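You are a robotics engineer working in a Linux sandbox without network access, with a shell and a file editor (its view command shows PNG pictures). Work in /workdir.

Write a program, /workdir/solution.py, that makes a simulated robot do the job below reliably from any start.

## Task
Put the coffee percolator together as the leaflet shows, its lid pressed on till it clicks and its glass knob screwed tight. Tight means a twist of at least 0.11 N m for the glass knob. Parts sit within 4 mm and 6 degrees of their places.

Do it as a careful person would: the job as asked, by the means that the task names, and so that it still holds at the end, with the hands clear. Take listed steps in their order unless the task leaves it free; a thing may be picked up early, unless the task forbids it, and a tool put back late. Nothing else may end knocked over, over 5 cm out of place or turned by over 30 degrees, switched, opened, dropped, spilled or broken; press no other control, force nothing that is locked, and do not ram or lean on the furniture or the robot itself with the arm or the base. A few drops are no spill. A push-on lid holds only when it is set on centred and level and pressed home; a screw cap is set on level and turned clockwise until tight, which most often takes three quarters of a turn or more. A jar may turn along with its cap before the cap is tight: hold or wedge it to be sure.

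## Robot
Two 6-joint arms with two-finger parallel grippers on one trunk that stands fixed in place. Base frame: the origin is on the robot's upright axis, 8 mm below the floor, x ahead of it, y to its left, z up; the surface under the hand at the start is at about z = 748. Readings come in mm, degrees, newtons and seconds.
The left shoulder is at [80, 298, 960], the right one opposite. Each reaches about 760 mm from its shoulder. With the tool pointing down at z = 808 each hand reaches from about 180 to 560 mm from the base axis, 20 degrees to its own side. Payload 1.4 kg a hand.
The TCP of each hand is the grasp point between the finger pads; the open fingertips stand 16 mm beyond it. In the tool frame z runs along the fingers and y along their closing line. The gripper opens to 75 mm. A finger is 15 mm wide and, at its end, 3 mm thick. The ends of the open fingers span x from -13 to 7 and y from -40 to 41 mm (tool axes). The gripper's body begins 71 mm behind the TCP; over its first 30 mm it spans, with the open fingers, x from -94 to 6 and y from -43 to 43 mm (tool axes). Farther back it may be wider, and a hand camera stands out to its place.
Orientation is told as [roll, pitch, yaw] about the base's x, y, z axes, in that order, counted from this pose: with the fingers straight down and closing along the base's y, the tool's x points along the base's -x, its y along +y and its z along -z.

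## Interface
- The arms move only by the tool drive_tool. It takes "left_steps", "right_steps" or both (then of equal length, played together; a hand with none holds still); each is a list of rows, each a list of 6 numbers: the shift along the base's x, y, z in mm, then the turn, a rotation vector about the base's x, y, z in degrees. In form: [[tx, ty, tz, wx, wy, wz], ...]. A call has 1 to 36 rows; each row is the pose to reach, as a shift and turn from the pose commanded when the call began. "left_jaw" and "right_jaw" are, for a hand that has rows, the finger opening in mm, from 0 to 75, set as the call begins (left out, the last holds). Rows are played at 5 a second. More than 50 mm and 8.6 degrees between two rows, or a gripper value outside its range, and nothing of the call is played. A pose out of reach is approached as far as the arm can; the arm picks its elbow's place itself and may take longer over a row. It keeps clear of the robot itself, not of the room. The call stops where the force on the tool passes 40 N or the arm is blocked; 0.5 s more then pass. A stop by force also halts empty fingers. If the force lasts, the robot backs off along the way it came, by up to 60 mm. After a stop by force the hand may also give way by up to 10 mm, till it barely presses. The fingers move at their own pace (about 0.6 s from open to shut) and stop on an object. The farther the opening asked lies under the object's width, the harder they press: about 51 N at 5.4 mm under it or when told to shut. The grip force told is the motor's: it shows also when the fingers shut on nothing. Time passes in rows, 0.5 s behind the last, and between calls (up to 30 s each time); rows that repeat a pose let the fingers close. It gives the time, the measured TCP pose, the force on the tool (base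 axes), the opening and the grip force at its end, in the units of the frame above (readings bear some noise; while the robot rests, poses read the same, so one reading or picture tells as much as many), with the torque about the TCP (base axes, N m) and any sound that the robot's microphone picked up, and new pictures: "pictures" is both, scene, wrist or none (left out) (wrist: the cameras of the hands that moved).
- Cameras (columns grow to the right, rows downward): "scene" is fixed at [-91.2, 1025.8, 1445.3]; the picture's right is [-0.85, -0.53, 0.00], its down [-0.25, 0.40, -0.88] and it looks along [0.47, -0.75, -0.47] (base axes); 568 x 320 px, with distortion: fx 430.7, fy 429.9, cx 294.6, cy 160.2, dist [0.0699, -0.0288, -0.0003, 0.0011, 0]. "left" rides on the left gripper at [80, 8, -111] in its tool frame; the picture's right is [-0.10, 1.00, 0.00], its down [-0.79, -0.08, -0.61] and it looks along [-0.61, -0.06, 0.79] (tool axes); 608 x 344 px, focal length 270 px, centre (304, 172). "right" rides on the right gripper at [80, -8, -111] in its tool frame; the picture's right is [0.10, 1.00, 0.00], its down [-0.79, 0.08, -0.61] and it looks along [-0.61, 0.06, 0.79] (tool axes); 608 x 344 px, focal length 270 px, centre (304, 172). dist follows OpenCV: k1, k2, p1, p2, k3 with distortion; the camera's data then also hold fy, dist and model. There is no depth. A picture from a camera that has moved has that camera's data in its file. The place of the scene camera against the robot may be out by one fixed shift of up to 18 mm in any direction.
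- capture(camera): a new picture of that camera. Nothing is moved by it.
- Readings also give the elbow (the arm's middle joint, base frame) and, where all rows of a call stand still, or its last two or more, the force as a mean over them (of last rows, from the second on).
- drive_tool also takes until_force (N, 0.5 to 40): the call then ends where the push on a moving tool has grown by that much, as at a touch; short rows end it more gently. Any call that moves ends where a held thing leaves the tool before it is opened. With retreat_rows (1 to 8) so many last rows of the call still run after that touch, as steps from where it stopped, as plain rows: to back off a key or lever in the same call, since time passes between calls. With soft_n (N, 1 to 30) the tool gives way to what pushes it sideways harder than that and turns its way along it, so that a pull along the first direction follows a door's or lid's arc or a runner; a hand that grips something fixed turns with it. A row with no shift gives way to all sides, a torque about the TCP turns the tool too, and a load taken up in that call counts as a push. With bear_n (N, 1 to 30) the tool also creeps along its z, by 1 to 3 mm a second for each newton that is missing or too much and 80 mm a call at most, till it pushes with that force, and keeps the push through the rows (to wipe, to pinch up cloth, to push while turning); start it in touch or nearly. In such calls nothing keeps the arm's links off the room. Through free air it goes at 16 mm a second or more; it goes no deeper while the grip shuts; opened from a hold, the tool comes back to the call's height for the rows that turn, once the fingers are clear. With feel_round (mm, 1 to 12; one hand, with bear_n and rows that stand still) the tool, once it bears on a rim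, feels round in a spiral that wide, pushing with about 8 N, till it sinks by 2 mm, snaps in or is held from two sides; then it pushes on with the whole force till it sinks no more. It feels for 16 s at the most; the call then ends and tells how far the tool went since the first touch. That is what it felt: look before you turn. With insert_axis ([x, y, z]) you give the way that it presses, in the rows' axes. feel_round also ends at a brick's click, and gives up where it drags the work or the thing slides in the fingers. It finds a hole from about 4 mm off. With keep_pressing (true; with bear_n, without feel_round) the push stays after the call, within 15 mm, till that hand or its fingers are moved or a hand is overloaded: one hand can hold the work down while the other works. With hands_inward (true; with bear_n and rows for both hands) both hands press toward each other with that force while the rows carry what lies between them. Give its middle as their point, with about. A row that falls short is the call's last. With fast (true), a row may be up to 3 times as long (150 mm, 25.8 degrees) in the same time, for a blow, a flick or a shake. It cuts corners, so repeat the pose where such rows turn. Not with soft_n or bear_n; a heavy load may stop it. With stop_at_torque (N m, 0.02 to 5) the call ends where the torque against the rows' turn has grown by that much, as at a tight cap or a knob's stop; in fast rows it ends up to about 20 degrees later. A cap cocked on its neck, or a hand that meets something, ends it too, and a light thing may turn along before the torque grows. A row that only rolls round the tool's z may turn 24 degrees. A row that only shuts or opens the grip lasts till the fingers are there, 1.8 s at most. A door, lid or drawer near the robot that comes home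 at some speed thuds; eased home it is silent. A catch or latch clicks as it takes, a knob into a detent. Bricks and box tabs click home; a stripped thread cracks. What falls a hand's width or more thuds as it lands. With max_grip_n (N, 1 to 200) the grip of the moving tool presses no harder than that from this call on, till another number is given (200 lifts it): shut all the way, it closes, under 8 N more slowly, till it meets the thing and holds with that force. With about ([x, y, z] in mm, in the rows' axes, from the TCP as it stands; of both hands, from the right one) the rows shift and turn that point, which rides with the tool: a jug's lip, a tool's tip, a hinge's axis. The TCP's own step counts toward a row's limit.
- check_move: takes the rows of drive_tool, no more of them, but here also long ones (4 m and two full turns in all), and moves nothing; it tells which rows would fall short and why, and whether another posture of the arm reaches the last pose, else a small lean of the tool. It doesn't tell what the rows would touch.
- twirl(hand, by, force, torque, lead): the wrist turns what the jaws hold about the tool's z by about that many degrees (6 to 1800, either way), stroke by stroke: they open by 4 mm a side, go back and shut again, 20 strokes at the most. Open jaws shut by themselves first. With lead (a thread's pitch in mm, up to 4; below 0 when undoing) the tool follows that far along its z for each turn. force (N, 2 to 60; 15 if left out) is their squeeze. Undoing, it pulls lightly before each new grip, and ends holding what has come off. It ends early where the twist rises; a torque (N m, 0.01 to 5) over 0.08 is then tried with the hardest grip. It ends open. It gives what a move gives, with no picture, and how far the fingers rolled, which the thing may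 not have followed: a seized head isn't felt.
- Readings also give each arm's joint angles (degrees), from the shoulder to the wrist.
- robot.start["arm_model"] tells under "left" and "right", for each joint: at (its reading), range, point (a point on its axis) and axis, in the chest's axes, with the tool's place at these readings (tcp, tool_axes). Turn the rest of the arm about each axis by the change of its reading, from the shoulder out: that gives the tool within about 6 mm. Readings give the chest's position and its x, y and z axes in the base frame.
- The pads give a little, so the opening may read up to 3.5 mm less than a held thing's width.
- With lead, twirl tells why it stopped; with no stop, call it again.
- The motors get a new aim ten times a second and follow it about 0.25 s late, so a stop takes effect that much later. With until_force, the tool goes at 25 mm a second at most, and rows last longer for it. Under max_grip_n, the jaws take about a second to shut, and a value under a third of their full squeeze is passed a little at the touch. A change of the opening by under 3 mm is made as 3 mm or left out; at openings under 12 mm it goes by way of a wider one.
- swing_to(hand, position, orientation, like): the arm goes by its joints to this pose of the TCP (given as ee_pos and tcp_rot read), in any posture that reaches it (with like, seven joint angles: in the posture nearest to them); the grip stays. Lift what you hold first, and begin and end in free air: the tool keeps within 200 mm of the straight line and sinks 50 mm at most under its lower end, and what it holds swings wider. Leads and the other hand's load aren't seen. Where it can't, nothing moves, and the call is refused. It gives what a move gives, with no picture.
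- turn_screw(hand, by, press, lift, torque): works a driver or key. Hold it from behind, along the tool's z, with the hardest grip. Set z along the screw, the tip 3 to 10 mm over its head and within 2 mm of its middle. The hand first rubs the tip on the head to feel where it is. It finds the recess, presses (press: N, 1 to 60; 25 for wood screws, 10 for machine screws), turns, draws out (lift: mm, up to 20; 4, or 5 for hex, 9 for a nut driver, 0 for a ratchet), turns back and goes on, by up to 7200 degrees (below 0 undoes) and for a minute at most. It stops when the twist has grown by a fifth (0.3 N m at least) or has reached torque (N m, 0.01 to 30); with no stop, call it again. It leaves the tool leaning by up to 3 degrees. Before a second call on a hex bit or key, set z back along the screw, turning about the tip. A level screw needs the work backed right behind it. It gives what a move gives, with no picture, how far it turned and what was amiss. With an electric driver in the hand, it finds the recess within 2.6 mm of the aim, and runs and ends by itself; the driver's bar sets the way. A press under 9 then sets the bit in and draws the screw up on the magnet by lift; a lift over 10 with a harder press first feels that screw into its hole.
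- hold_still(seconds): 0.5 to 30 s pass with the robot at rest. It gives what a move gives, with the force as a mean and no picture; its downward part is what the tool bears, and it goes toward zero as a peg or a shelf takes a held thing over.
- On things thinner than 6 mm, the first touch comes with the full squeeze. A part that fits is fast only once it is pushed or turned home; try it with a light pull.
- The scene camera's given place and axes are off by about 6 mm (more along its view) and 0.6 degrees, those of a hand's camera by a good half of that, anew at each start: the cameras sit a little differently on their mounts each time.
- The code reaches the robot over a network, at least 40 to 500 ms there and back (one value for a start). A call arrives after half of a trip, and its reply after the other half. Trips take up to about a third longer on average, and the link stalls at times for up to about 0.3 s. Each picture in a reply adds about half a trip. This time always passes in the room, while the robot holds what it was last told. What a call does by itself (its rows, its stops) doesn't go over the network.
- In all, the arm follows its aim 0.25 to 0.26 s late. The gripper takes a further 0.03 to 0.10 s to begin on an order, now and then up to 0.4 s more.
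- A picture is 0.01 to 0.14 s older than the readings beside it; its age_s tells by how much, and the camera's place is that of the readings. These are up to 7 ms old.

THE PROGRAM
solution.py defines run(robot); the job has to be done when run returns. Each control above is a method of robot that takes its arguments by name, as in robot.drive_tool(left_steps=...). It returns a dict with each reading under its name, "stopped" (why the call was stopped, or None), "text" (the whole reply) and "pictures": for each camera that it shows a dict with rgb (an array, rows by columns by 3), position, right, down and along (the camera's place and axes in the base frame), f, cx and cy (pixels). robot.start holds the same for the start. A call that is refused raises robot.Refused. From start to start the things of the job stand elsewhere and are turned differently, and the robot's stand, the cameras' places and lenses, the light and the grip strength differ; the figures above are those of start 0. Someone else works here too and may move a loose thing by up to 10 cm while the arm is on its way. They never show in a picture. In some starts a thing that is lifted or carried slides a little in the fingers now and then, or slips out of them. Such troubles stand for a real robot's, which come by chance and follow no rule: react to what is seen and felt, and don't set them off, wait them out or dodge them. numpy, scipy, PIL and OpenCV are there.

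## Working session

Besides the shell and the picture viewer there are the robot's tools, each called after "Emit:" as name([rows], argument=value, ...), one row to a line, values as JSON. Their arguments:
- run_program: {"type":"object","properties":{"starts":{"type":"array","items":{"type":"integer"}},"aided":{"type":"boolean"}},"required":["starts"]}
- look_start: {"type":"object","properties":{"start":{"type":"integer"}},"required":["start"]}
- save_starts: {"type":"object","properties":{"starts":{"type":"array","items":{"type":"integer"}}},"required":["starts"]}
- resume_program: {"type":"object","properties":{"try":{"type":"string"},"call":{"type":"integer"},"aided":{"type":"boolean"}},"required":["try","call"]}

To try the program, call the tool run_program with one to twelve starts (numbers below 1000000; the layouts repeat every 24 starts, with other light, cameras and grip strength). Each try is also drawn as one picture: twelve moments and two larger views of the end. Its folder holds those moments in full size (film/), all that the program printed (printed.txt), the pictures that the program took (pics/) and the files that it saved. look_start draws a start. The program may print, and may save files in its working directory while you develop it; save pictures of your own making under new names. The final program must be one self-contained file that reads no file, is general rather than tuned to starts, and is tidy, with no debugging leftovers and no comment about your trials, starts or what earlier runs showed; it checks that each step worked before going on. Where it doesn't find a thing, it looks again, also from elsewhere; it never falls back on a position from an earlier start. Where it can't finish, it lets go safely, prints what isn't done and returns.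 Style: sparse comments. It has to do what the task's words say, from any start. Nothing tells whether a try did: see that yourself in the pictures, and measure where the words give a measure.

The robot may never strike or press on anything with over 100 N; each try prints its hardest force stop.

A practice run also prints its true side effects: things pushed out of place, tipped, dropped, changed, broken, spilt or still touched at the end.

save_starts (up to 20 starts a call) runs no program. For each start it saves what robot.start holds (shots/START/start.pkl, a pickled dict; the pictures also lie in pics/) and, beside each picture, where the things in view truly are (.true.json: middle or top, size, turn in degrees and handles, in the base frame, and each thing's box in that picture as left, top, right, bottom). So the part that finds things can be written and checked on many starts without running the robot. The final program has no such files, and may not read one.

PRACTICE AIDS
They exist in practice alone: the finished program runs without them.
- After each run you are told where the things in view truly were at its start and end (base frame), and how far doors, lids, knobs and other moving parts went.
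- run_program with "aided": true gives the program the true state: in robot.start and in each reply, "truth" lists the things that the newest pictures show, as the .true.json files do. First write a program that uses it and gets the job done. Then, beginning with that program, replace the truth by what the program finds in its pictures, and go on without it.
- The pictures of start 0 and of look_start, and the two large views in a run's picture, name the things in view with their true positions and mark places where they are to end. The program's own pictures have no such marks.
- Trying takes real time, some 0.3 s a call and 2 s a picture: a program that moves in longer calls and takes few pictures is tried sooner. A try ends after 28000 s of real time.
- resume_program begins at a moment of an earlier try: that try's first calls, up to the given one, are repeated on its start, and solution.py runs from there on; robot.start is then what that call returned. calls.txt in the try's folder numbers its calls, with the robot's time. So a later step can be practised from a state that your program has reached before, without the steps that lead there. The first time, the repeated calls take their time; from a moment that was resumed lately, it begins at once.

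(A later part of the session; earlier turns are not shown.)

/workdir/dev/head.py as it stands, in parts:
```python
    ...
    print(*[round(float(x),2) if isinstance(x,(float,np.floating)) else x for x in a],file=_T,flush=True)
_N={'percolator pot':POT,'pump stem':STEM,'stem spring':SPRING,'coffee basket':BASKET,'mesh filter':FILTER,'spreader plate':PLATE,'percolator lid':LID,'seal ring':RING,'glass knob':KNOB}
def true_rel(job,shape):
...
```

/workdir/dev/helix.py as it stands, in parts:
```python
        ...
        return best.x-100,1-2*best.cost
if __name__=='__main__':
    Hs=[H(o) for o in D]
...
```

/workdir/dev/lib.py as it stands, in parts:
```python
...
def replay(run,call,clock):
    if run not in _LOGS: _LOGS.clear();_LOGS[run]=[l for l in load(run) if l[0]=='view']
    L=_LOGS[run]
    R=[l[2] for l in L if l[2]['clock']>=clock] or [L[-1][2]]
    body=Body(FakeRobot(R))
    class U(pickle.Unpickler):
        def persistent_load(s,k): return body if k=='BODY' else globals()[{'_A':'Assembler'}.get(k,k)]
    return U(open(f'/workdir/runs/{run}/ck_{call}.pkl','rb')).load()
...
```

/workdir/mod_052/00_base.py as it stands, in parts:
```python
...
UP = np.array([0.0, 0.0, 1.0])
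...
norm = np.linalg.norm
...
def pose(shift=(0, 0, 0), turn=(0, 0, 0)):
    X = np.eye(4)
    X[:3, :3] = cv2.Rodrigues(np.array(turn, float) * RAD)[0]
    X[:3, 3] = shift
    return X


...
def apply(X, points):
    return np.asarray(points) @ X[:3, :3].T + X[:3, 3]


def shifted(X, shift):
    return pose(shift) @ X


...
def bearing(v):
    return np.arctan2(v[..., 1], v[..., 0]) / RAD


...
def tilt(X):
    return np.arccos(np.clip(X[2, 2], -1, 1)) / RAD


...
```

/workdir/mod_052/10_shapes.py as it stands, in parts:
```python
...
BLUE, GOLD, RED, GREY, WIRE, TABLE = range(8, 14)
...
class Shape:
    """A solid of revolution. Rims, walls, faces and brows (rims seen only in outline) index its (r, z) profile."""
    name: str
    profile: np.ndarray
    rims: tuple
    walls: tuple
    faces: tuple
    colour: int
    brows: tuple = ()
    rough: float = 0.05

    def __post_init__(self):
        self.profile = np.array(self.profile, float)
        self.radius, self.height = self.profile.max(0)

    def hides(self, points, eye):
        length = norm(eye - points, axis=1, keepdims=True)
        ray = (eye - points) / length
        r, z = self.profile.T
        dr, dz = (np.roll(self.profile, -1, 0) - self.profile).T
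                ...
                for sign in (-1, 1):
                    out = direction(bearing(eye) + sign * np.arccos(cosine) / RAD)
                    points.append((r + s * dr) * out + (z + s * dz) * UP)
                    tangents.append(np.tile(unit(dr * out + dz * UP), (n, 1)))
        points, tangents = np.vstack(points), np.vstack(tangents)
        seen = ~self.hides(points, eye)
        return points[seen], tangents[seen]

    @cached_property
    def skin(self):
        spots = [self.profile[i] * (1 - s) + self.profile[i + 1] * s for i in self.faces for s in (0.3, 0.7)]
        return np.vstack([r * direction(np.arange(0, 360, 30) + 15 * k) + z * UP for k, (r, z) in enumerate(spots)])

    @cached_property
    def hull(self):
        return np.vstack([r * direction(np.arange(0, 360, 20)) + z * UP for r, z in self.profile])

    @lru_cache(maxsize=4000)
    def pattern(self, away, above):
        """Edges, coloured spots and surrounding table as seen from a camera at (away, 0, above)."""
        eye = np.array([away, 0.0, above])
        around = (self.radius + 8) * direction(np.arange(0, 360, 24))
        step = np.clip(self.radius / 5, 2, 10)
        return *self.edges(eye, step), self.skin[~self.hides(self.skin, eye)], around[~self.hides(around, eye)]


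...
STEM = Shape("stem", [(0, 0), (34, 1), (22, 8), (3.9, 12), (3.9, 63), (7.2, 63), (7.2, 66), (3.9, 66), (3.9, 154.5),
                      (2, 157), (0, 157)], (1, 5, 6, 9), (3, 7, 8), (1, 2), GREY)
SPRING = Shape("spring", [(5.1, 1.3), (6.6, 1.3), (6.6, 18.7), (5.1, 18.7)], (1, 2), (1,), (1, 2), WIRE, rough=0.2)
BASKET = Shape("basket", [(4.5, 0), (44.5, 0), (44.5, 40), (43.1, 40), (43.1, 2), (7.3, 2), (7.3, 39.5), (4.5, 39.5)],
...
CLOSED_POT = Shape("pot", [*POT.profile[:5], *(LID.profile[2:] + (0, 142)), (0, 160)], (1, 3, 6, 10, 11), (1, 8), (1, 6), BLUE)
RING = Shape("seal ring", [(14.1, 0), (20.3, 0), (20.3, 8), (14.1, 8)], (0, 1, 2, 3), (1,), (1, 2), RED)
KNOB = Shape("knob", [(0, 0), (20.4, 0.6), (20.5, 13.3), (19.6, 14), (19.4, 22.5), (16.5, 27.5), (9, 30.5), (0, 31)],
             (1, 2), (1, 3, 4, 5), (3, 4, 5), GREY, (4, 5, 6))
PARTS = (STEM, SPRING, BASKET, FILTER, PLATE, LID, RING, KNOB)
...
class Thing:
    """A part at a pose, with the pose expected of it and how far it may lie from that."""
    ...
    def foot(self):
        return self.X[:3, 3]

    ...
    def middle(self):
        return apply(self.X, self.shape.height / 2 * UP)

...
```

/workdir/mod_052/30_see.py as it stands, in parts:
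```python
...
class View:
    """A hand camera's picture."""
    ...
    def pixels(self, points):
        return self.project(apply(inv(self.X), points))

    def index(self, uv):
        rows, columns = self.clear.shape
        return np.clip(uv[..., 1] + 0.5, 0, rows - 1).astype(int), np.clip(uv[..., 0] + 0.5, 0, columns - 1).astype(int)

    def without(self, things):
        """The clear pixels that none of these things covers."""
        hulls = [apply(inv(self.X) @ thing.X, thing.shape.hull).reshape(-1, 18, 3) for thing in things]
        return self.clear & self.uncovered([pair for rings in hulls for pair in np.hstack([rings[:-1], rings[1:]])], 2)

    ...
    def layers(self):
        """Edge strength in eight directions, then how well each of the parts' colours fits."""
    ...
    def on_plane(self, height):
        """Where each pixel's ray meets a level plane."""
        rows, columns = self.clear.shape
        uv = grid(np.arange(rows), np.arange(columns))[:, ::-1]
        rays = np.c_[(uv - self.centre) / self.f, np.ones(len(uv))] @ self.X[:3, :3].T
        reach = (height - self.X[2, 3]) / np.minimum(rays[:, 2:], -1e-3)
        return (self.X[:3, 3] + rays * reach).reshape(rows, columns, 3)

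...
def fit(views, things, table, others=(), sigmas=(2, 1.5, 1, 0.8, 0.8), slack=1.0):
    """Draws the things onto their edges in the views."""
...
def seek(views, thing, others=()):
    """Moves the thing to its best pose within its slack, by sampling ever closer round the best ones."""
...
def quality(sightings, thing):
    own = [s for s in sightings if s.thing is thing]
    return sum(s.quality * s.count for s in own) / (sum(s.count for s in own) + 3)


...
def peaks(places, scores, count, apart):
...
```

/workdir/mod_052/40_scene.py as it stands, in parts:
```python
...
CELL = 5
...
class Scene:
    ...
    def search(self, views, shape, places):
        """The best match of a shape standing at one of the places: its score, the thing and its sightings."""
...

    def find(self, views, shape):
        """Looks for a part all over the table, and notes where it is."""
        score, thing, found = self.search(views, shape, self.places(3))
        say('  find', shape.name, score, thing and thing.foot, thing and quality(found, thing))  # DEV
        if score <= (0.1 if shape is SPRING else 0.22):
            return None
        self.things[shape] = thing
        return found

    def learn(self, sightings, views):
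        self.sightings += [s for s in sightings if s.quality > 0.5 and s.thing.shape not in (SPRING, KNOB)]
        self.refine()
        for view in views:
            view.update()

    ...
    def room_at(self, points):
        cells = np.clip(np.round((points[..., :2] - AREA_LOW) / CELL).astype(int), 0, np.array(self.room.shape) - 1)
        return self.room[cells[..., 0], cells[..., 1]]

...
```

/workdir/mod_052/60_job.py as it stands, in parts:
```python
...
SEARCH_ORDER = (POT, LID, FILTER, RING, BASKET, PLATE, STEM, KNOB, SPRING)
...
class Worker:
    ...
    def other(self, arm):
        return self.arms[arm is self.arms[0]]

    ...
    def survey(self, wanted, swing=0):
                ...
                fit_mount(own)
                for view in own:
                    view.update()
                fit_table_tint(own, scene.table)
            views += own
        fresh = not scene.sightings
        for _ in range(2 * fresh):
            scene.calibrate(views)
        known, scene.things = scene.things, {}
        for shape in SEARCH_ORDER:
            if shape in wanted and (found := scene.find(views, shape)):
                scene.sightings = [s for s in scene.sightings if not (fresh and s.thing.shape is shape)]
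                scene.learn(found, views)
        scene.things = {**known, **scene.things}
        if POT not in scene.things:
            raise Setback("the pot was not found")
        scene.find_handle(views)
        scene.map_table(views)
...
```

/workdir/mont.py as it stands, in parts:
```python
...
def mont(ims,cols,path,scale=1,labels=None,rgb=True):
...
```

View /workdir/pics/m.png

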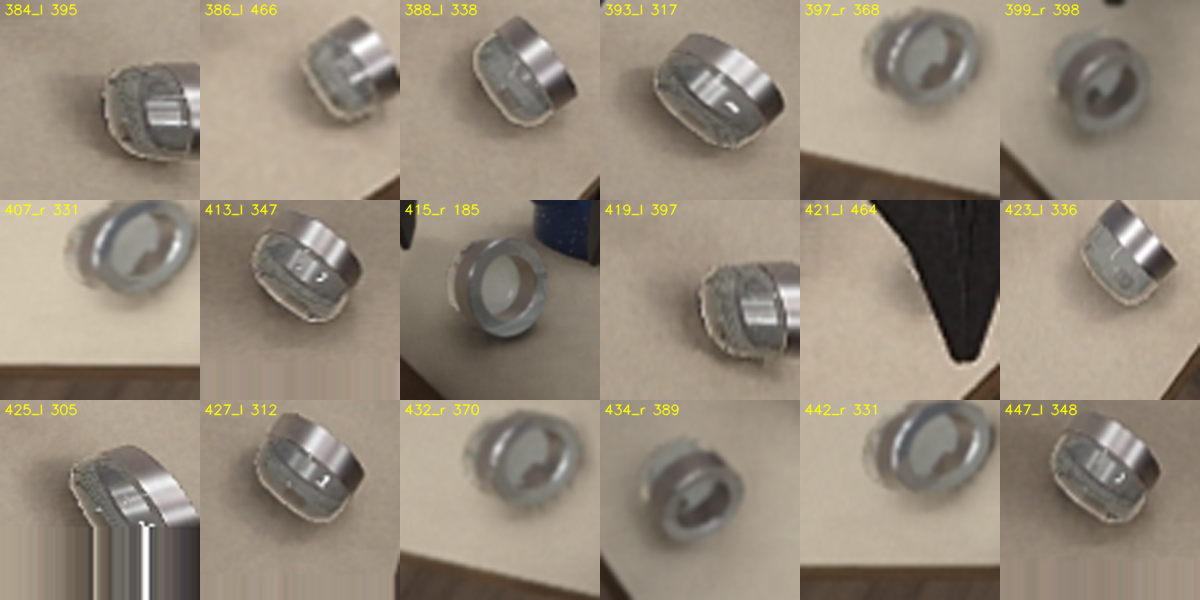

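```bash
cd /workdir && cat dev/ed.py && grep -n "DEV" mod/40_scene.py mod/50_plan.py mod/60_job.py | cut -c1-210; grep -h "DROP stem\|DROP spring" runs/048_start*/log.txt | cut -c1-200; grep -H "== ck" runs/048_start{5,7,8,10,11}/log.txt; cat dev/res.py; cat dev/plan_test.py | head -50
```

```text
def sub(f,a,b,n=1):
    import glob
    f=glob.glob('/workdir/mod/%s*'%f)[0] if f[0].isdigit() else f
    s=open(f).read(); assert s.count(a)>=1,(f,a); assert n==0 or s.count(a)==n,(f,a,s.count(a)); open(f,'w').write(s.replace(a,b))
mod/40_scene.py:83:        say('  find', shape.name, score, thing and thing.foot, thing and quality(found, thing))  # DEV
mod/60_job.py:138:        say('table', scene.table, 'handle', scene.handle, truth(self, POT))  # DEV
mod/60_job.py:156:        [show(v, [t], 'inspect') for v, t in zip(views, seen)]; say(' inspect', np.array([g[0] for g in guesses]), truth(self, SPRING))  # DEV
mod/60_job.py:163:        say(shape.name, arm.name, 'cost', grasp.cost, 'pitch', PITCHES[grasp.pitch], 'h', grasp.height, 't', self.body.reply['clock'])  # DEV
mod/60_job.py:176:            show(views[-1], [thing], 'pick')  # DEV
mod/60_job.py:177:            say(' pick', qs(found), thing.foot - noted.foot, error)  # DEV
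mod/60_job.py:190:        say(' grip', arm.opening, self.body.reply[arm.name + '_grasp_force'])  # DEV
mod/60_job.py:224:        show(views[-1], [thing], 'confirm')  # DEV
mod/60_job.py:225:        say(' confirm', qs(found), thing.foot - scene.things[shape].foot, truth(self, shape))  # DEV
mod/60_job.py:234:        show(self.look(arm), [], 'touch'); say(self.body.reply[arm.name + '_ft_force'], apply(arm.tool, FINGERTIP), truth(self, shape))  # DEV
mod/60_job.py:236:        show(self.look(arm), [], 'pulled'); say(self.body.reply[arm.name + '_ft_force'], apply(arm.tool, FINGERTIP), truth(self, shape))  # DEV
mod/60_job.py:246:        say(' stand', _, (poses[-1] @ hold.Z)[:3, 3], turn, len(poses))  # DEV
mod/60_job.py:267:        say('rearrange?', shape.name, now, effort)  # DEV
#4DROP stem 91.14 [648.27 265.12 746.56] ([708.0, 243.0, 811.0], [737.0, 885.0], 'yaw', -114.0, 'tilt', 66)
#24DROP spring 86.72 [441.26 354.94 746.61] ([440.0, 354.0, 758.0], [748.0, 768.0], 'yaw', 27.0, 'tilt', 0)
#3DROP stem 187.51 [465.05  57.25 745.52] ([461.0, 49.0, 824.0], [746.0, 903.0], 'yaw', 140.0, 'tilt', 0)
#28DROP spring 184.21 [372.33 139.63 745.25] ([370.0, 141.0, 756.0], [746.0, 766.0], 'yaw', 149.0, 'tilt', 0)
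#4DROP stem 88.09 [668.91  35.28 743.66] ([746.0, -44.0, 762.0], [701.0, 824.0], 'yaw', -168.0, 'tilt', 101)
#27DROP spring 139.04 [407.97 129.75 743.82] ([402.0, 133.0, 754.0], [744.0, 764.0], 'yaw', -168.0, 'tilt', 0)
#3DROP stem 104.08 [403.56 -84.84 735.39] ([301.0, -166.0, 745.0], [678.0, 812.0], 'yaw', 158.0, 'tilt', 107)
#27DROP spring 163.58 [703.34  70.25 735.12] ([676.0, 80.0, 746.0], [736.0, 756.0], 'yaw', 68.0, 'tilt', 0)
#4DROP stem 167.03 [651.39 196.33 741.65] ([539.0, 220.0, 823.0], [745.0, 902.0], 'yaw', -20.0, 'tilt', 0)
#23DROP spring 113.3 [ 383.62 -170.8   741.78] ([379.0, -173.0, 755.0], [745.0, 765.0], 'yaw', -76.0, 'tilt', 0)
#3DROP stem 83.68 [701.47  97.84 742.29] ([713.0, -82.0, 761.0], [703.0, 820.0], 'yaw', 66.0, 'tilt', 101)
#23DROP spring 104.75 [415.58 130.1  742.21] ([412.0, 131.0, 753.0], [743.0, 763.0], 'yaw', -103.0, 'tilt', 0)
#3DROP stem 188.45 [627.99 296.57 745.38] ([581.0, 150.0, 764.0], [705.0, 823.0], 'yaw', 133.0, 'tilt', 101)
#25DROP spring 72.97 [348.   104.71 745.49] ([347.0, 106.0, 756.0], [746.0, 766.0], 'yaw', -129.0, 'tilt', 0)
#4DROP stem 166.57 [649.65 307.33 735.75] ([548.0, 305.0, 813.0], [735.0, 892.0], 'yaw', 146.0, 'tilt', 0)
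#25DROP spring 169.72 [601.85 180.75 735.74] ([419.0, 143.0, 742.0], [732.0, 751.0], 'yaw', -79.0, 'tilt', 90)
runs/048_start5/log.txt:== ck 133 dropped 200.4
runs/048_start5/log.txt:== ck 163 surveyed 260.1
runs/048_start7/log.txt:== ck 151 dropped 224.8
runs/048_start7/log.txt:== ck 182 surveyed 287.0
runs/048_start8/log.txt:== ck 145 dropped 231.1
runs/048_start8/log.txt:== ck 175 surveyed 292.3
runs/048_start10/log.txt:== ck 149 dropped 211.6
runs/048_start10/log.txt:== ck 179 surveyed 267.2
runs/048_start11/log.txt:== ck 158 dropped 279.2
runs/048_start11/log.txt:== ck 188 surveyed 349.2
import sys,glob,re
from dev.lib import load,NAMES,POT,PARTS,HANDLING,np,true_rel
for d in sorted(glob.glob('/workdir/runs/%s_*'%sys.argv[1])):
    t=open(d+'/log.txt').read()
    print(d.split('_')[-1],[l[8:60] for l in t.split('\n') if l.startswith('SETBACK')],t.strip().split('\n')[-1][-24:],'TRACE'*('Traceback' in t))
from dev.lib import *
from dev.layouts import lay,S
from multiprocessing import Pool
def make(s):
    st=pickle.load(open(f'/workdir/shots/{s}/start.pkl','rb'))
    sc=Scene([Limb(h,st) for h in('left','right')]);T=lay(s)
    for n,t in T.items():
        if n in NAMES: sc.things[NAMES[n]]=Thing(NAMES[n],pose(tfoot(t,NAMES[n])))
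    sc.table=T['percolator pot']['foot_top_z'][0];sc.handle=T['percolator pot']['yaw']
    P=sc.places(CELL);F=np.array([t.foot for t in sc.things.values()])
    hull=cv2.convexHull(F[:,:2].astype('f4'))
    bare=np.array([cv2.pointPolygonTest(hull,(float(p[0]),float(p[1])),True)>-110 for p in P])&(P[:,0]>270)
    for n,t in T.items():
        if n not in NAMES and 'size' in t and 'centre' in t:
            x=apply(inv(pose(t['centre'],(0,0,t.get('yaw',0)))),P);bare&=~(abs(x[:,:2])<np.array(t['size'][:2])/2+5).all(1)
    sc.bare=bare.reshape(sc.bare.shape);sc.map_table([])
    return sc
def shift_plan(sc,shape):
    th=sc.things[shape];ol=Outlook(sc,shape)
    c,g=best_grasp(grasps(sc,shape,th.foot),shape,sc.posts([shape]))
    if g is None: return None
    Z=inv(g.X)@pose(th.foot,(0,0,bearing(g.X[:3,1])-90));del sc.things[shape]
    c2,poses,turn=stand_for(sc,ol,g.arm,shifted(g.X,14*UP),Z);sc.things[shape]=th
    if poses is None: return None
    foot=(poses[-1]@Z)[:3,3]-14*UP
    return c,g,c2,foot,turn,(ol.cost(th.foot) if shape is POT else 0)
def one(s):
    sc=make(s);t0=time.time();out=f'{s:3d} '
    r=shift_plan(sc,POT)
    if r is None: out+='POT?? '
    else:
        c,g,c2,foot,turn,here=r
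        out+=f'pot {here:.0f}>{c:.0f}+{c2:.0f} {g.arm.name[0]}{PITCHES[g.pitch]:.0f} {foot[:2].round().astype(int)} '
        if here>c2+10+c/2: sc.things[POT]=Thing(POT,pose(foot));sc.handle+=turn
        else: out+='stay '
    t1=time.time()
    for shape in PARTS:
        if shape not in sc.things: continue
        pf=sc.things[POT].foot
        c,g=best_grasp(grasps(sc,shape,sc.things[shape].foot),shape,sc.posts([shape]),pf)
        out+='|'+shape.name[:2]
        if c>RELAY_COST+15:
            r=shift_plan(sc,shape)
            if r is None: out+=' UNREACH'
            elif r[0]+r[2]+RELAY_COST/2<c:
                out+=f' R({c:.0f}>{r[0]:.0f}{r[1].arm.name[0]}{PITCHES[r[1].pitch]:.0f}+{r[2]:.0f})';sc.things[shape]=Thing(shape,pose(r[3]))
                c,g=best_grasp(grasps(sc,shape,sc.things[shape].foot),shape,sc.posts([shape]),pf)
        th=sc.things.pop(shape)
        if g:
            Z=inv(g.X)@pose(th.foot,(0,0,bearing(g.X[:3,1])-90))
```

```bash
cd /workdir && python3 - <<'E'
from dev.ed import sub
# ---- shapes
sub('10','''    """A solid of revolution. Rims, walls, faces and brows (rims seen only in outline) index its (r, z) profile."""
''','''    """A solid of revolution. Rims, walls, faces and brows (rims seen only in outline) index its (r, z) profile.

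    If it can lie on its side, topples is its tilt there.
    """
''')
sub('10','''    rough: float = 0.05
''','''    rough: float = 0.05
    topples: float = 0.0
''')
sub('10','''    @lru_cache(maxsize=4000)
''','''    def leaning(self, lean):
        """Its pose when it leans that far along x on a table at the origin."""
        X = pose(turn=(0, lean, 0))
        return shifted(X, -min(apply(X, self.hull)[:, 2].min(), 0) * UP)

    @lru_cache(maxsize=4000)
''')
sub('10','''(1, 5, 6, 9), (3, 7, 8), (1, 2), GREY)''','''(1, 5, 6, 9), (3, 7, 8), (1, 2), GREY, topples=101)''')
sub('10','''WIRE, rough=0.2)''','''WIRE, rough=0.2, topples=90)''')
sub('10','''(0, 1, 2, 3), (1,), (1, 2), RED)''','''(0, 1, 2, 3), (1,), (1, 2), RED, topples=90)''')
sub('10','''KNOB = Shape("knob", [(0, 0), (20.4, 0.6), (20.5, 13.3), (19.6, 14), (19.4, 22.5), (16.5, 27.5), (9, 30.5), (0, 31)],
             (1, 2), (1, 3, 4, 5), (3, 4, 5), GREY, (4, 5, 6))''','''KNOB = Shape("knob", [(15, 0), (20.4, 0.6), (20.5, 13.3), (19.6, 14), (19.4, 22.5), (16.5, 27.5), (9, 30.5), (0, 31), (0, 0)],
             (0, 1, 2), (1, 3, 4, 5), (3, 4, 5), GREY, (4, 5, 6), topples=90)''')
# ---- scene
s=open('mod/40_scene.py').read()
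a=s.index('    def find(self, views, shape):');b=s.index('    def learn(')
s=s[:a]+'''    def search_fallen(self, views, shape):
        """The best match of a shape lying on its side: how well its edges fit, and the thing."""
        others, places = self.others(shape), self.places(CELL)
        places = places[self.room_at(places) > 0]
        colour, seen = np.zeros((2, len(places)))
        for view in views:
            at = view.index(view.pixels(places + shape.radius * UP))
            clear = view.without(others)[at]
            colour += clear * cv2.blur(view.layers[shape.colour] / 127, (int(shape.radius),) * 2)[at]
            seen += clear
        guesses = []
        for place in peaks(places, colour / (seen + 2), 3, 50):
            near = [view for view in views if view.clear[view.index(view.pixels(place + shape.radius * UP))]]
            things = [Thing(shape, pose(place, angle * UP) @ shape.leaning(shape.topples), (2, 8, 10, 15, 1, 1), False)
                      for angle in range(0, 360, 30)]
            scores = [seek(near, thing, others) for thing in things]
            for k in np.argsort(scores)[-2:]:
                guesses.append((quality(fit(near, [things[k]], self.table, others, slack=0.01), things[k]), things[k]))
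        say('  fallen?', shape.name, [(round(q, 2), t.foot.round(), round(bearing(t.X[:3, 2]))) for q, t in guesses])  # DEV
        return max(guesses, key=first, default=(0, None))

    def find(self, views, shape):
        """Looks for a part all over the table, and notes where it is. Returns its sightings if it stands."""
        score, thing, found = self.search(views, shape, self.places(3))
        say('  find', shape.name, score, thing and thing.foot, thing and quality(found, thing))  # DEV
        if shape.topples and shape is not SPRING:
            match, fallen = self.search_fallen(views, shape)
            if match > max(0.5, quality(found, thing)):
                self.things[shape] = fallen
                return None
        if score <= (0.1 if shape is SPRING else 0.22):
            return None
        self.things[shape] = thing
        return found

'''+s[b:]
open('mod/40_scene.py','w').write(s)
sub('60','''        known, scene.things = scene.things, {}
''','''        known, scene.things = scene.things, {shape: thing for shape, thing in scene.things.items() if shape not in wanted}
''')
E
cat > dev/fd.py <<'E'
# fallen detection on the last survey of a run
from dev.lib import *
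for run in sys.argv[1:]:
    C=cks(run);c0=[c for c in C if c[1]=='dropped'][-1];c1=[c for c in C if c[1]=='surveyed'][-1]
    job=replay(run,c0[0],c0[2]);sc=job.scene
    R=[r for r in job.body.robot.replies if c0[2]<r['clock']<=c1[2]][:12]
    A={a.name:a for a in job.arms}
    V=[View(r,A[list(r['pictures'])[0]],job.other(A[list(r['pictures'])[0]])) for r in R]
    T={NAMES[t['name']]:t for r in R for t in r['truth'] if t['name'] in NAMES}
    print('==',run);sc.things={}
    for s in SEARCH_ORDER:
        t0=time.time();sv=say
        if not s.topples or s is SPRING: sys.modules['dev.lib'].say=lambda*a:0
        f=sc.find(V,s);sys.modules['dev.lib'].say=sv
        if s.topples and s is not SPRING: print('    ->',s in sc.things and (sc.things[s].middle.round(),round(tilt(sc.things[s].X))),'true',s in T and (T[s]['centre'],T[s]['tilt']),'%.1fs'%(time.time()-t0))
E
python3 -m dev.fd 048_start5 048_start7 048_start10 048_start11 048_start8 2>&1 | sed 's/np.float64//g;s/array//g'
```

```text
== 048_start5
  find seal ring 0.01 [ 416.86 -579.23  742.24] 0.20994902
  fallen? seal ring [(np.float32(0.28), ([ 695., -117.,  760.]), 175), (np.float32(0.36), ([ 683., -116.,  761.]), -128), (np.float32(0.16), ([ 643., -146.,  765.]), 88), (np.float32(0.18), ([ 642., -139.,  764.]), 114), (np.float32(0.22), ([687., -79., 761.]), -140), (np.float32(0.18), ([687., -72., 763.]), -125)]
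    -> False true ([702.0, -111.0, 747.0], 0) 4.8s
  find stem 0.06 [831.   -92.43 742.21] 0.23592101
  fallen? stem [(np.float32(0.15), ([892.,  83., 778.]), 177), (np.float32(0.2), ([887.,  90., 778.]), -129), (np.float32(0.2), ([798., -83., 775.]), 160), (np.float32(0.21), ([798., -81., 776.]), 150), (np.float32(0.26), ([823.,  39., 774.]), -125), (np.float32(0.21), ([818.,  36., 775.]), -142)]
    -> False true ([729.0, -56.0, 761.0], 101) 7.4s
  find knob 0.52 [ 376.78 -340.89  742.29] 0.70364296
  fallen? knob [(np.float32(0.22), ([882.,  84., 760.]), 127), (np.float32(0.22), ([880.,  87., 762.]), 147), (np.float32(0.2), ([809., -59., 764.]), -87), (np.float32(0.25), ([819., -56., 760.]), -117), (np.float32(0.33), ([ 814., -101.,  762.]), -126), (np.float32(0.35), ([ 819., -109.,  762.]), -167)]
    -> (([ 377., -341.,  758.]), 0) true ([379.0, -342.0, 758.0], 0) 6.6s
== 048_start7
  find seal ring 0.54 [300.19 150.32 745.52] 0.88506097
  fallen? seal ring [(np.float32(0.37), ([299., 134., 763.]), 87), (np.float32(0.38), ([299., 142., 763.]), -94), (np.float32(0.43), ([276., 188., 767.]), 3), (np.float32(0.43), ([284., 188., 767.]), -177), (np.float32(0.38), ([765., 221., 765.]), -12), (np.float32(0.35), ([762., 220., 765.]), 9)]
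    -> (([300., 150., 750.]), 0) true ([301.0, 151.0, 750.0], 180) 4.0s
  find stem 0.05 [788.55 286.93 745.46] 0.24679267
  fallen? stem [(np.float32(0.15), ([787.,  37., 778.]), 160), (np.float32(0.16), ([787.,  39., 777.]), -178), (np.float32(0.21), ([776., 166., 778.]), -114), (np.float32(0.2), ([782., 158., 780.]), -140), (np.float32(0.24), ([ 780., -100.,  777.]), 170), (np.float32(0.24), ([ 782., -101.,  776.]), 165)]
    -> False true ([581.0, 150.0, 764.0], 101) 6.7s
  find knob 0.41 [389.37  45.13 745.41] 0.75487167
  fallen? knob [(np.float32(0.31), ([788.,  28., 766.]), -111), (np.float32(0.33), ([788.,  28., 767.]), -116), (np.float32(0.37), ([389.,  52., 763.]), -91), (np.float32(0.34), ([391.,  49., 764.]), -116), (np.float32(0.34), ([797., -88., 770.]), 171), (np.float32(0.32), ([795., -95., 768.]), 142)]
    -> (([389.,  45., 761.]), 0) true ([390.0, 46.0, 761.0], 0) 6.2s
== 048_start10
  find seal ring 0.62 [394.41  52.78 743.88] 0.9040809
  fallen? seal ring [(np.float32(0.46), ([386.,  39., 761.]), 58), (np.float32(0.46), ([390.,  46., 761.]), -125), (np.float32(0.35), ([382.,  68., 764.]), -39), (np.float32(0.35), ([382.,  69., 765.]), -51), (np.float32(0.42), ([779., 165., 763.]), -16), (np.float32(0.4), ([776., 166., 765.]), -4)]
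    -> (([394.,  53., 748.]), 0) true ([395.0, 53.0, 748.0], 0) 4.9s
  find stem 0.06 [850.71 231.65 743.83] 0.26899597
  fallen? stem [(np.float32(0.2), ([789., -25., 778.]), 171), (np.float32(0.2), ([781., -18., 777.]), 155), (np.float32(0.18), ([784., 111., 778.]), -173), (np.float32(0.19), ([774., 109., 778.]), -156), (np.float32(0.26), ([ 783., -149.,  778.]), -136), (np.float32(0.25), ([ 784., -155.,  776.]), 154)]
    -> False true ([746.0, -44.0, 762.0], 101) 7.0s
  find knob 0.58 [344.22 159.19 743.91] 0.777962
  fallen? knob [(np.float32(0.38), ([351., 174., 763.]), -115), (np.float32(0.43), ([344., 142., 762.]), 92), (np.float32(0.34), ([796., -29., 765.]), -118), (np.float32(0.28), ([781., -30., 766.]), -71), (np.float32(0.34), ([ 793., -152.,  767.]), 113), (np.float32(0.27), ([ 789., -153.,  768.]), 86)]
    -> (([344., 159., 759.]), 0) true ([344.0, 160.0, 759.0], 0) 6.3s
== 048_start11
  find seal ring 0.38 [ 566.98 -226.08  735.31] 0.6854429
  fallen? seal ring [(np.float32(0.51), ([ 557., -227.,  753.]), -170), (np.float32(0.5), ([ 555., -228.,  756.]), -155), (np.float32(0.37), ([ 557., -207.,  755.]), -64), (np.float32(0.31), ([ 569., -160.,  755.]), 42), (np.float32(0.41), ([ 591., -257.,  755.]), 177), (np.float32(0.38), ([ 591., -257.,  754.]), 158)]
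    -> (([ 567., -226.,  739.]), 0) true ([565.0, -226.0, 743.0], 8) 5.5s
  find stem 0.07 [ 579.44 -271.96  735.22] 0.2541568
  fallen? stem [(np.float32(0.11), ([493., 239., 771.]), 172), (np.float32(0.12), ([484., 246., 769.]), -144), (np.float32(0.19), ([760.,  65., 767.]), -155), (np.float32(0.24), ([765.,  70., 770.]), 176), (np.float32(0.15), ([ 754., -196.,  765.]), 177), (np.float32(0.21), ([ 754., -199.,  766.]), 154)]
    -> False true ([298.0, -159.0, 745.0], 108) 6.8s
  find knob 0.49 [ 376.42 -181.62  735.27] 0.5874641
  fallen? knob [(np.float32(0.33), ([ 381., -196.,  755.]), 113), (np.float32(0.35), ([ 384., -191.,  755.]), 149), (np.float32(0.11), ([482., 239., 758.]), 69), (np.float32(0.1), ([479., 242., 756.]), 27), (np.float32(0.35), ([ 564., -270.,  755.]), 121), (np.float32(0.37), ([ 573., -265.,  753.]), 179)]
    -> (([ 376., -182.,  751.]), 0) true ([376.0, -182.0, 752.0], 0) 6.7s
== 048_start8
  find seal ring 0.61 [327.74  23.72 735.81] 0.90964866
  fallen? seal ring [(np.float32(0.42), ([320.,  38., 754.]), -61), (np.float32(0.42), ([324.,  31., 753.]), 119), (np.float32(0.4), ([320.,   3., 757.]), 66), (np.float32(0.4), ([319.,   4., 757.]), 62), (np.float32(0.4), ([742., 212., 755.]), -18), (np.float32(0.39), ([741., 211., 755.]), 10)]
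    -> (([328.,  24., 740.]), 0) true ([328.0, 23.0, 739.0], 0) 4.0s
  find stem 0.53 [552.64 301.42 735.8 ] 0.80350924
  fallen? stem [(np.float32(0.32), ([750., 184., 772.]), -94), (np.float32(0.21), ([744., 158., 767.]), -157), (np.float32(0.23), ([ 771., -108.,  770.]), 170), (np.float32(0.23), ([ 769., -107.,  769.]), 173), (np.float32(0.38), ([743.,  27., 771.]), 91), (np.float32(0.3), ([757.,  35., 770.]), -87)]
    -> (([553., 301., 814.]), 0) true ([553.0, 302.0, 813.0], 0) 6.3s
  find knob 0.5 [340.63 138.03 735.83] 0.786643
  fallen? knob [(np.float32(0.39), ([354., 141., 755.]), -171), (np.float32(0.41), ([353., 145., 755.]), -154), (np.float32(0.22), ([747., 163., 758.]), -58), (np.float32(0.37), ([754., 172., 755.]), -95), (np.float32(0.34), ([791., -92., 758.]), 176), (np.float32(0.34), ([793., -90., 757.]), -176)]
    -> (([341., 138., 751.]), 0) true ([341.0, 138.0, 750.0], 0) 5.9s
```

```bash
cd /workdir && cat > dev/fv.py <<'E'
from dev.lib import *
def data(run):
    C=cks(run);c0=[c for c in C if c[1]=='dropped'][-1];c1=[c for c in C if c[1]=='surveyed'][-1]
    job=replay(run,c0[0],c0[2]);sc=job.scene
    R=[r for r in job.body.robot.replies if c0[2]<r['clock']<=c1[2]][:12]
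    A={a.name:a for a in job.arms}
    V=[View(r,A[list(r['pictures'])[0]],job.other(A[list(r['pictures'])[0]])) for r in R]
    T={NAMES[t['name']]:t for r in R for t in r['truth'] if t['name'] in NAMES}
    return job,V,T
if __name__=='__main__':
    ims=[]
    for run in sys.argv[1:]:
        job,V,T=data(run);p=np.array(T[STEM]['centre']);print([t['centre'] for r in job.body.robot.replies[:13] for t in r['truth'] if t['name']=='pump stem'])
        V=[v for v in V if v.clear[v.index(v.pixels(p))]][:6];row=[[],[]]
        for v in V+V[:6-len(V)]:
            w=int(260*270/norm(v.X[:3,3]-p));c=tuple(map(float,v.pixels(p)))
            row[0].append(cv2.resize(cv2.getRectSubPix(v.rgb,(w,w),c),(200,200)))
            L=np.dstack([v.layers[GREY],v.layers[TABLE],v.layers[WIRE]]).astype('u1')*2
            row[1].append(cv2.resize(cv2.getRectSubPix(L,(w,w),c),(200,200)))
        ims+=row[0]+row[1]
    mont(ims,6,'/workdir/pics/m.png')
E
python3 -m dev.fv 048_start5 048_start7 048_start10
```

```text
[[729.0, -56.0, 761.0], [729.0, -56.0, 761.0], [729.0, -56.0, 761.0], [729.0, -56.0, 761.0], [729.0, -56.0, 761.0], [729.0, -56.0, 761.0], [729.0, -56.0, 761.0], [729.0, -56.0, 761.0], [729.0, -56.0, 761.0], [729.0, -56.0, 761.0], [729.0, -56.0, 761.0], [729.0, -56.0, 761.0], [729.0, -56.0, 761.0]]
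[[581.0, 150.0, 764.0], [581.0, 150.0, 764.0], [581.0, 150.0, 764.0], [581.0, 150.0, 764.0], [581.0, 150.0, 764.0], [581.0, 150.0, 764.0], [581.0, 150.0, 764.0], [581.0, 150.0, 764.0], [581.0, 150.0, 764.0], [581.0, 150.0, 764.0], [581.0, 150.0, 764.0], [581.0, 150.0, 764.0], [581.0, 150.0, 764.0]]
[[746.0, -44.0, 762.0], [746.0, -44.0, 762.0], [746.0, -44.0, 762.0], [746.0, -44.0, 762.0], [746.0, -44.0, 762.0], [746.0, -44.0, 762.0], [746.0, -44.0, 762.0], [746.0, -44.0, 762.0], [746.0, -44.0, 762.0], [746.0, -44.0, 762.0], [746.0, -44.0, 762.0], [746.0, -44.0, 762.0], [746.0, -44.0, 762.0]]
```

View /workdir/pics/m.png

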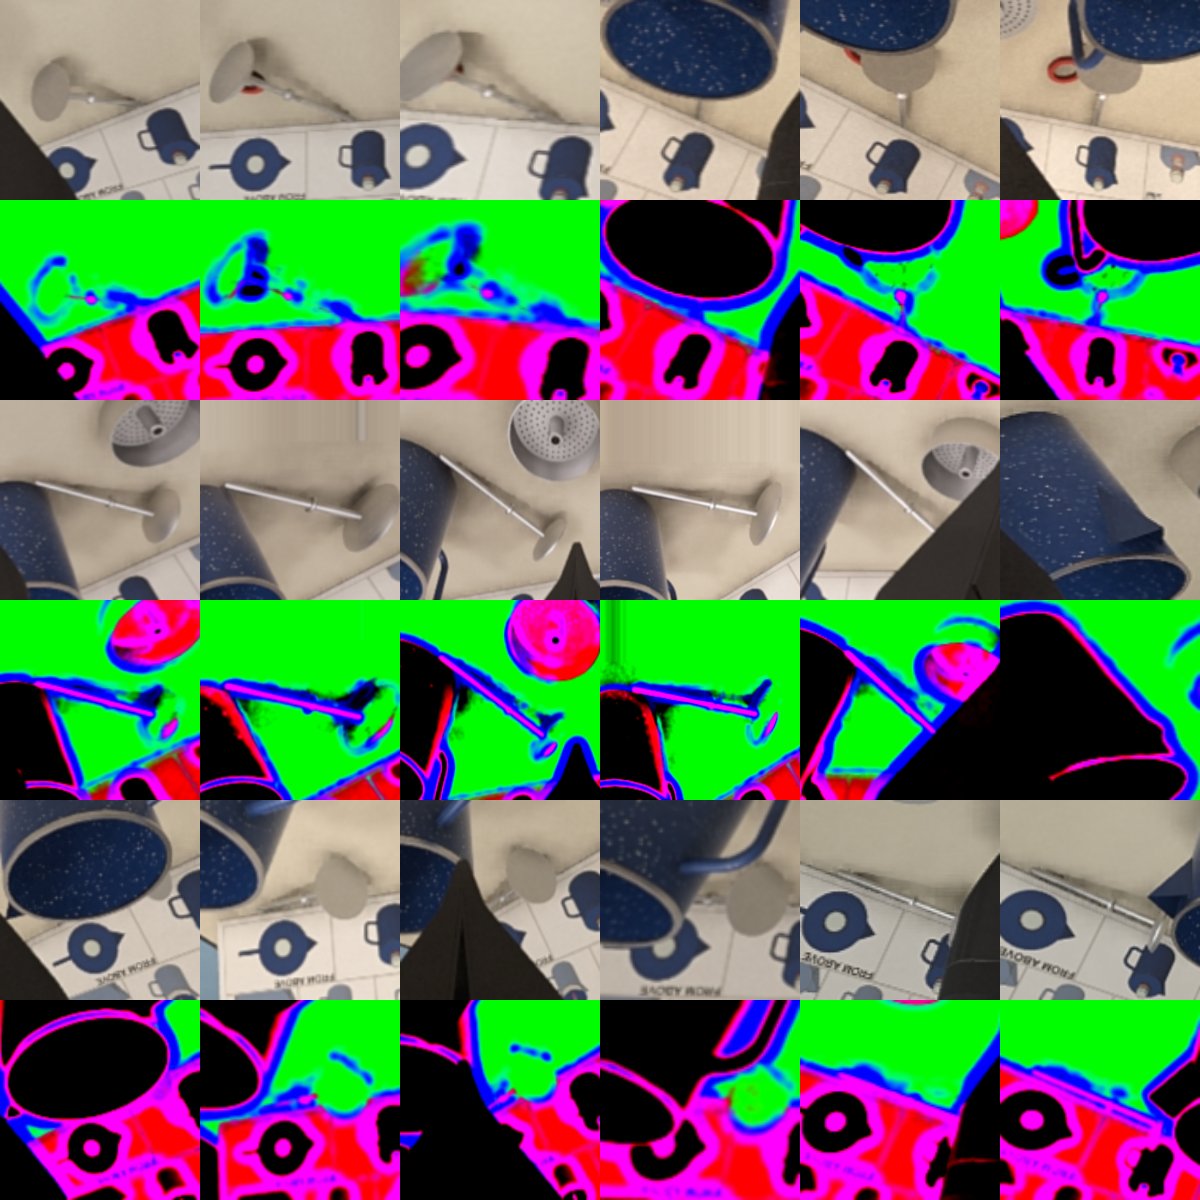

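```bash
cd /workdir && python3 - <<'E'
from dev.ed import sub
s=open('mod/40_scene.py').read()
a=s.index('    def search_fallen(');b=s.index('    def find(')
s=s[:a]+'''    def search_fallen(self, views, shape):
        """The best match of a shape lying on its side where the table was bare: how well its edges fit, and the thing."""
        others, places = self.others(shape), self.places(CELL)
        middles = places + Thing(shape, shape.lying).middle
        new, seen = np.zeros((2, len(places)))
        for view in views:
            watched = view.without(others) & (self.room_at(view.on_plane(self.table)) > 2 * CELL)
            at = view.index(view.pixels(middles))
            new += watched[at] * cv2.blur(watched * (view.layers[TABLE] < 80) / 1, (15, 15))[at] ** 0.5
            seen += watched[at]
        guesses = []
        for place in peaks(places, new / (seen + 2), 4, 50):
            near = [view for view in views if view.clear[view.index(view.pixels(place))]]
            slack = (2, 8, 6 + shape.height / 6, 15, 1, 1)
            things = [Thing(shape, pose(place, angle * UP) @ shape.lying, slack, False, shape.height / 2) for angle in range(0, 360, 30)]
            for k in np.argsort([seek(near, thing, others) for thing in things if near])[-2:]:
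                guesses.append((quality(fit(near, [things[k]], self.table, others, slack=0.01), things[k]), things[k]))
        say('  fallen?', shape.name, *['%.2f %s %d;' % (q, t.middle.round(), bearing(t.X[:3, 2])) for q, t in sorted(guesses, key=first)[-3:]])  # DEV
        return max(guesses, key=first, default=(0, None))

'''+s[b:]
open('mod/40_scene.py','w').write(s)
sub('40',"cv2.blur(watched * (view.layers[TABLE] < 80) / 1, (15, 15))[at] ** 0.5","np.sqrt(cv2.blur(np.float32(watched & (view.layers[TABLE] < 80)), (15, 15))[at])")
sub('10','''    @lru_cache(maxsize=4000)
''','''    @cached_property
    def lying(self):
        return shifted(self.leaning(self.topples), (-self.height / 2, 0, 0))

    @lru_cache(maxsize=4000)
''')
E
python3 -m dev.fd 048_start5 048_start7 048_start10 048_start11 048_start8 2>&1 | sed 's/np.float64//g;s/array//g' | grep -A2 "find stem"
```

```text
  find stem 0.06 [832.81 -90.55 742.17] 0.24864109
  fallen? stem 0.21 [436. 108. 768.] 134; 0.21 [737. -54. 762.] 169; 0.57 [727. -56. 761.] 20;
    -> (([727., -56., 761.]), 101) true ([729.0, -56.0, 761.0], 101) 9.9s
--
  find stem 0.05 [790.11 287.11 745.46] 0.24684013
  fallen? stem 0.41 [577. 150. 767.] -144; 0.54 [583. 149. 761.] -142; 0.55 [583. 149. 761.] -142;
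    -> (([583., 149., 761.]), 100) true ([581.0, 150.0, 764.0], 101) 10.9s
--
  find stem 0.06 [850.75 231.55 743.82] 0.26873296
  fallen? stem 0.24 [729. -33. 763.] -149; 0.24 [402. 188. 776.] -139; 0.63 [745. -45. 761.] -70;
    -> (([745., -45., 761.]), 101) true ([746.0, -44.0, 762.0], 101) 10.2s
--
  find stem 0.07 [ 579.48 -271.99  735.22] 0.25418413
  fallen? stem 0.30 [ 623. -239.  746.] 30; 0.44 [ 298. -158.  747.] -136; 0.45 [ 297. -159.  748.] -137;
    -> False true ([298.0, -159.0, 745.0], 108) 10.7s
--
  find stem 0.53 [552.69 301.45 735.81] 0.8013394
  fallen? stem 0.26 [385. 192. 769.] -128; 0.30 [473. 257. 740.] -147; 0.34 [461. 290. 738.] -172;
    -> (([553., 301., 814.]), 0) true ([553.0, 302.0, 813.0], 0) 9.5s
```

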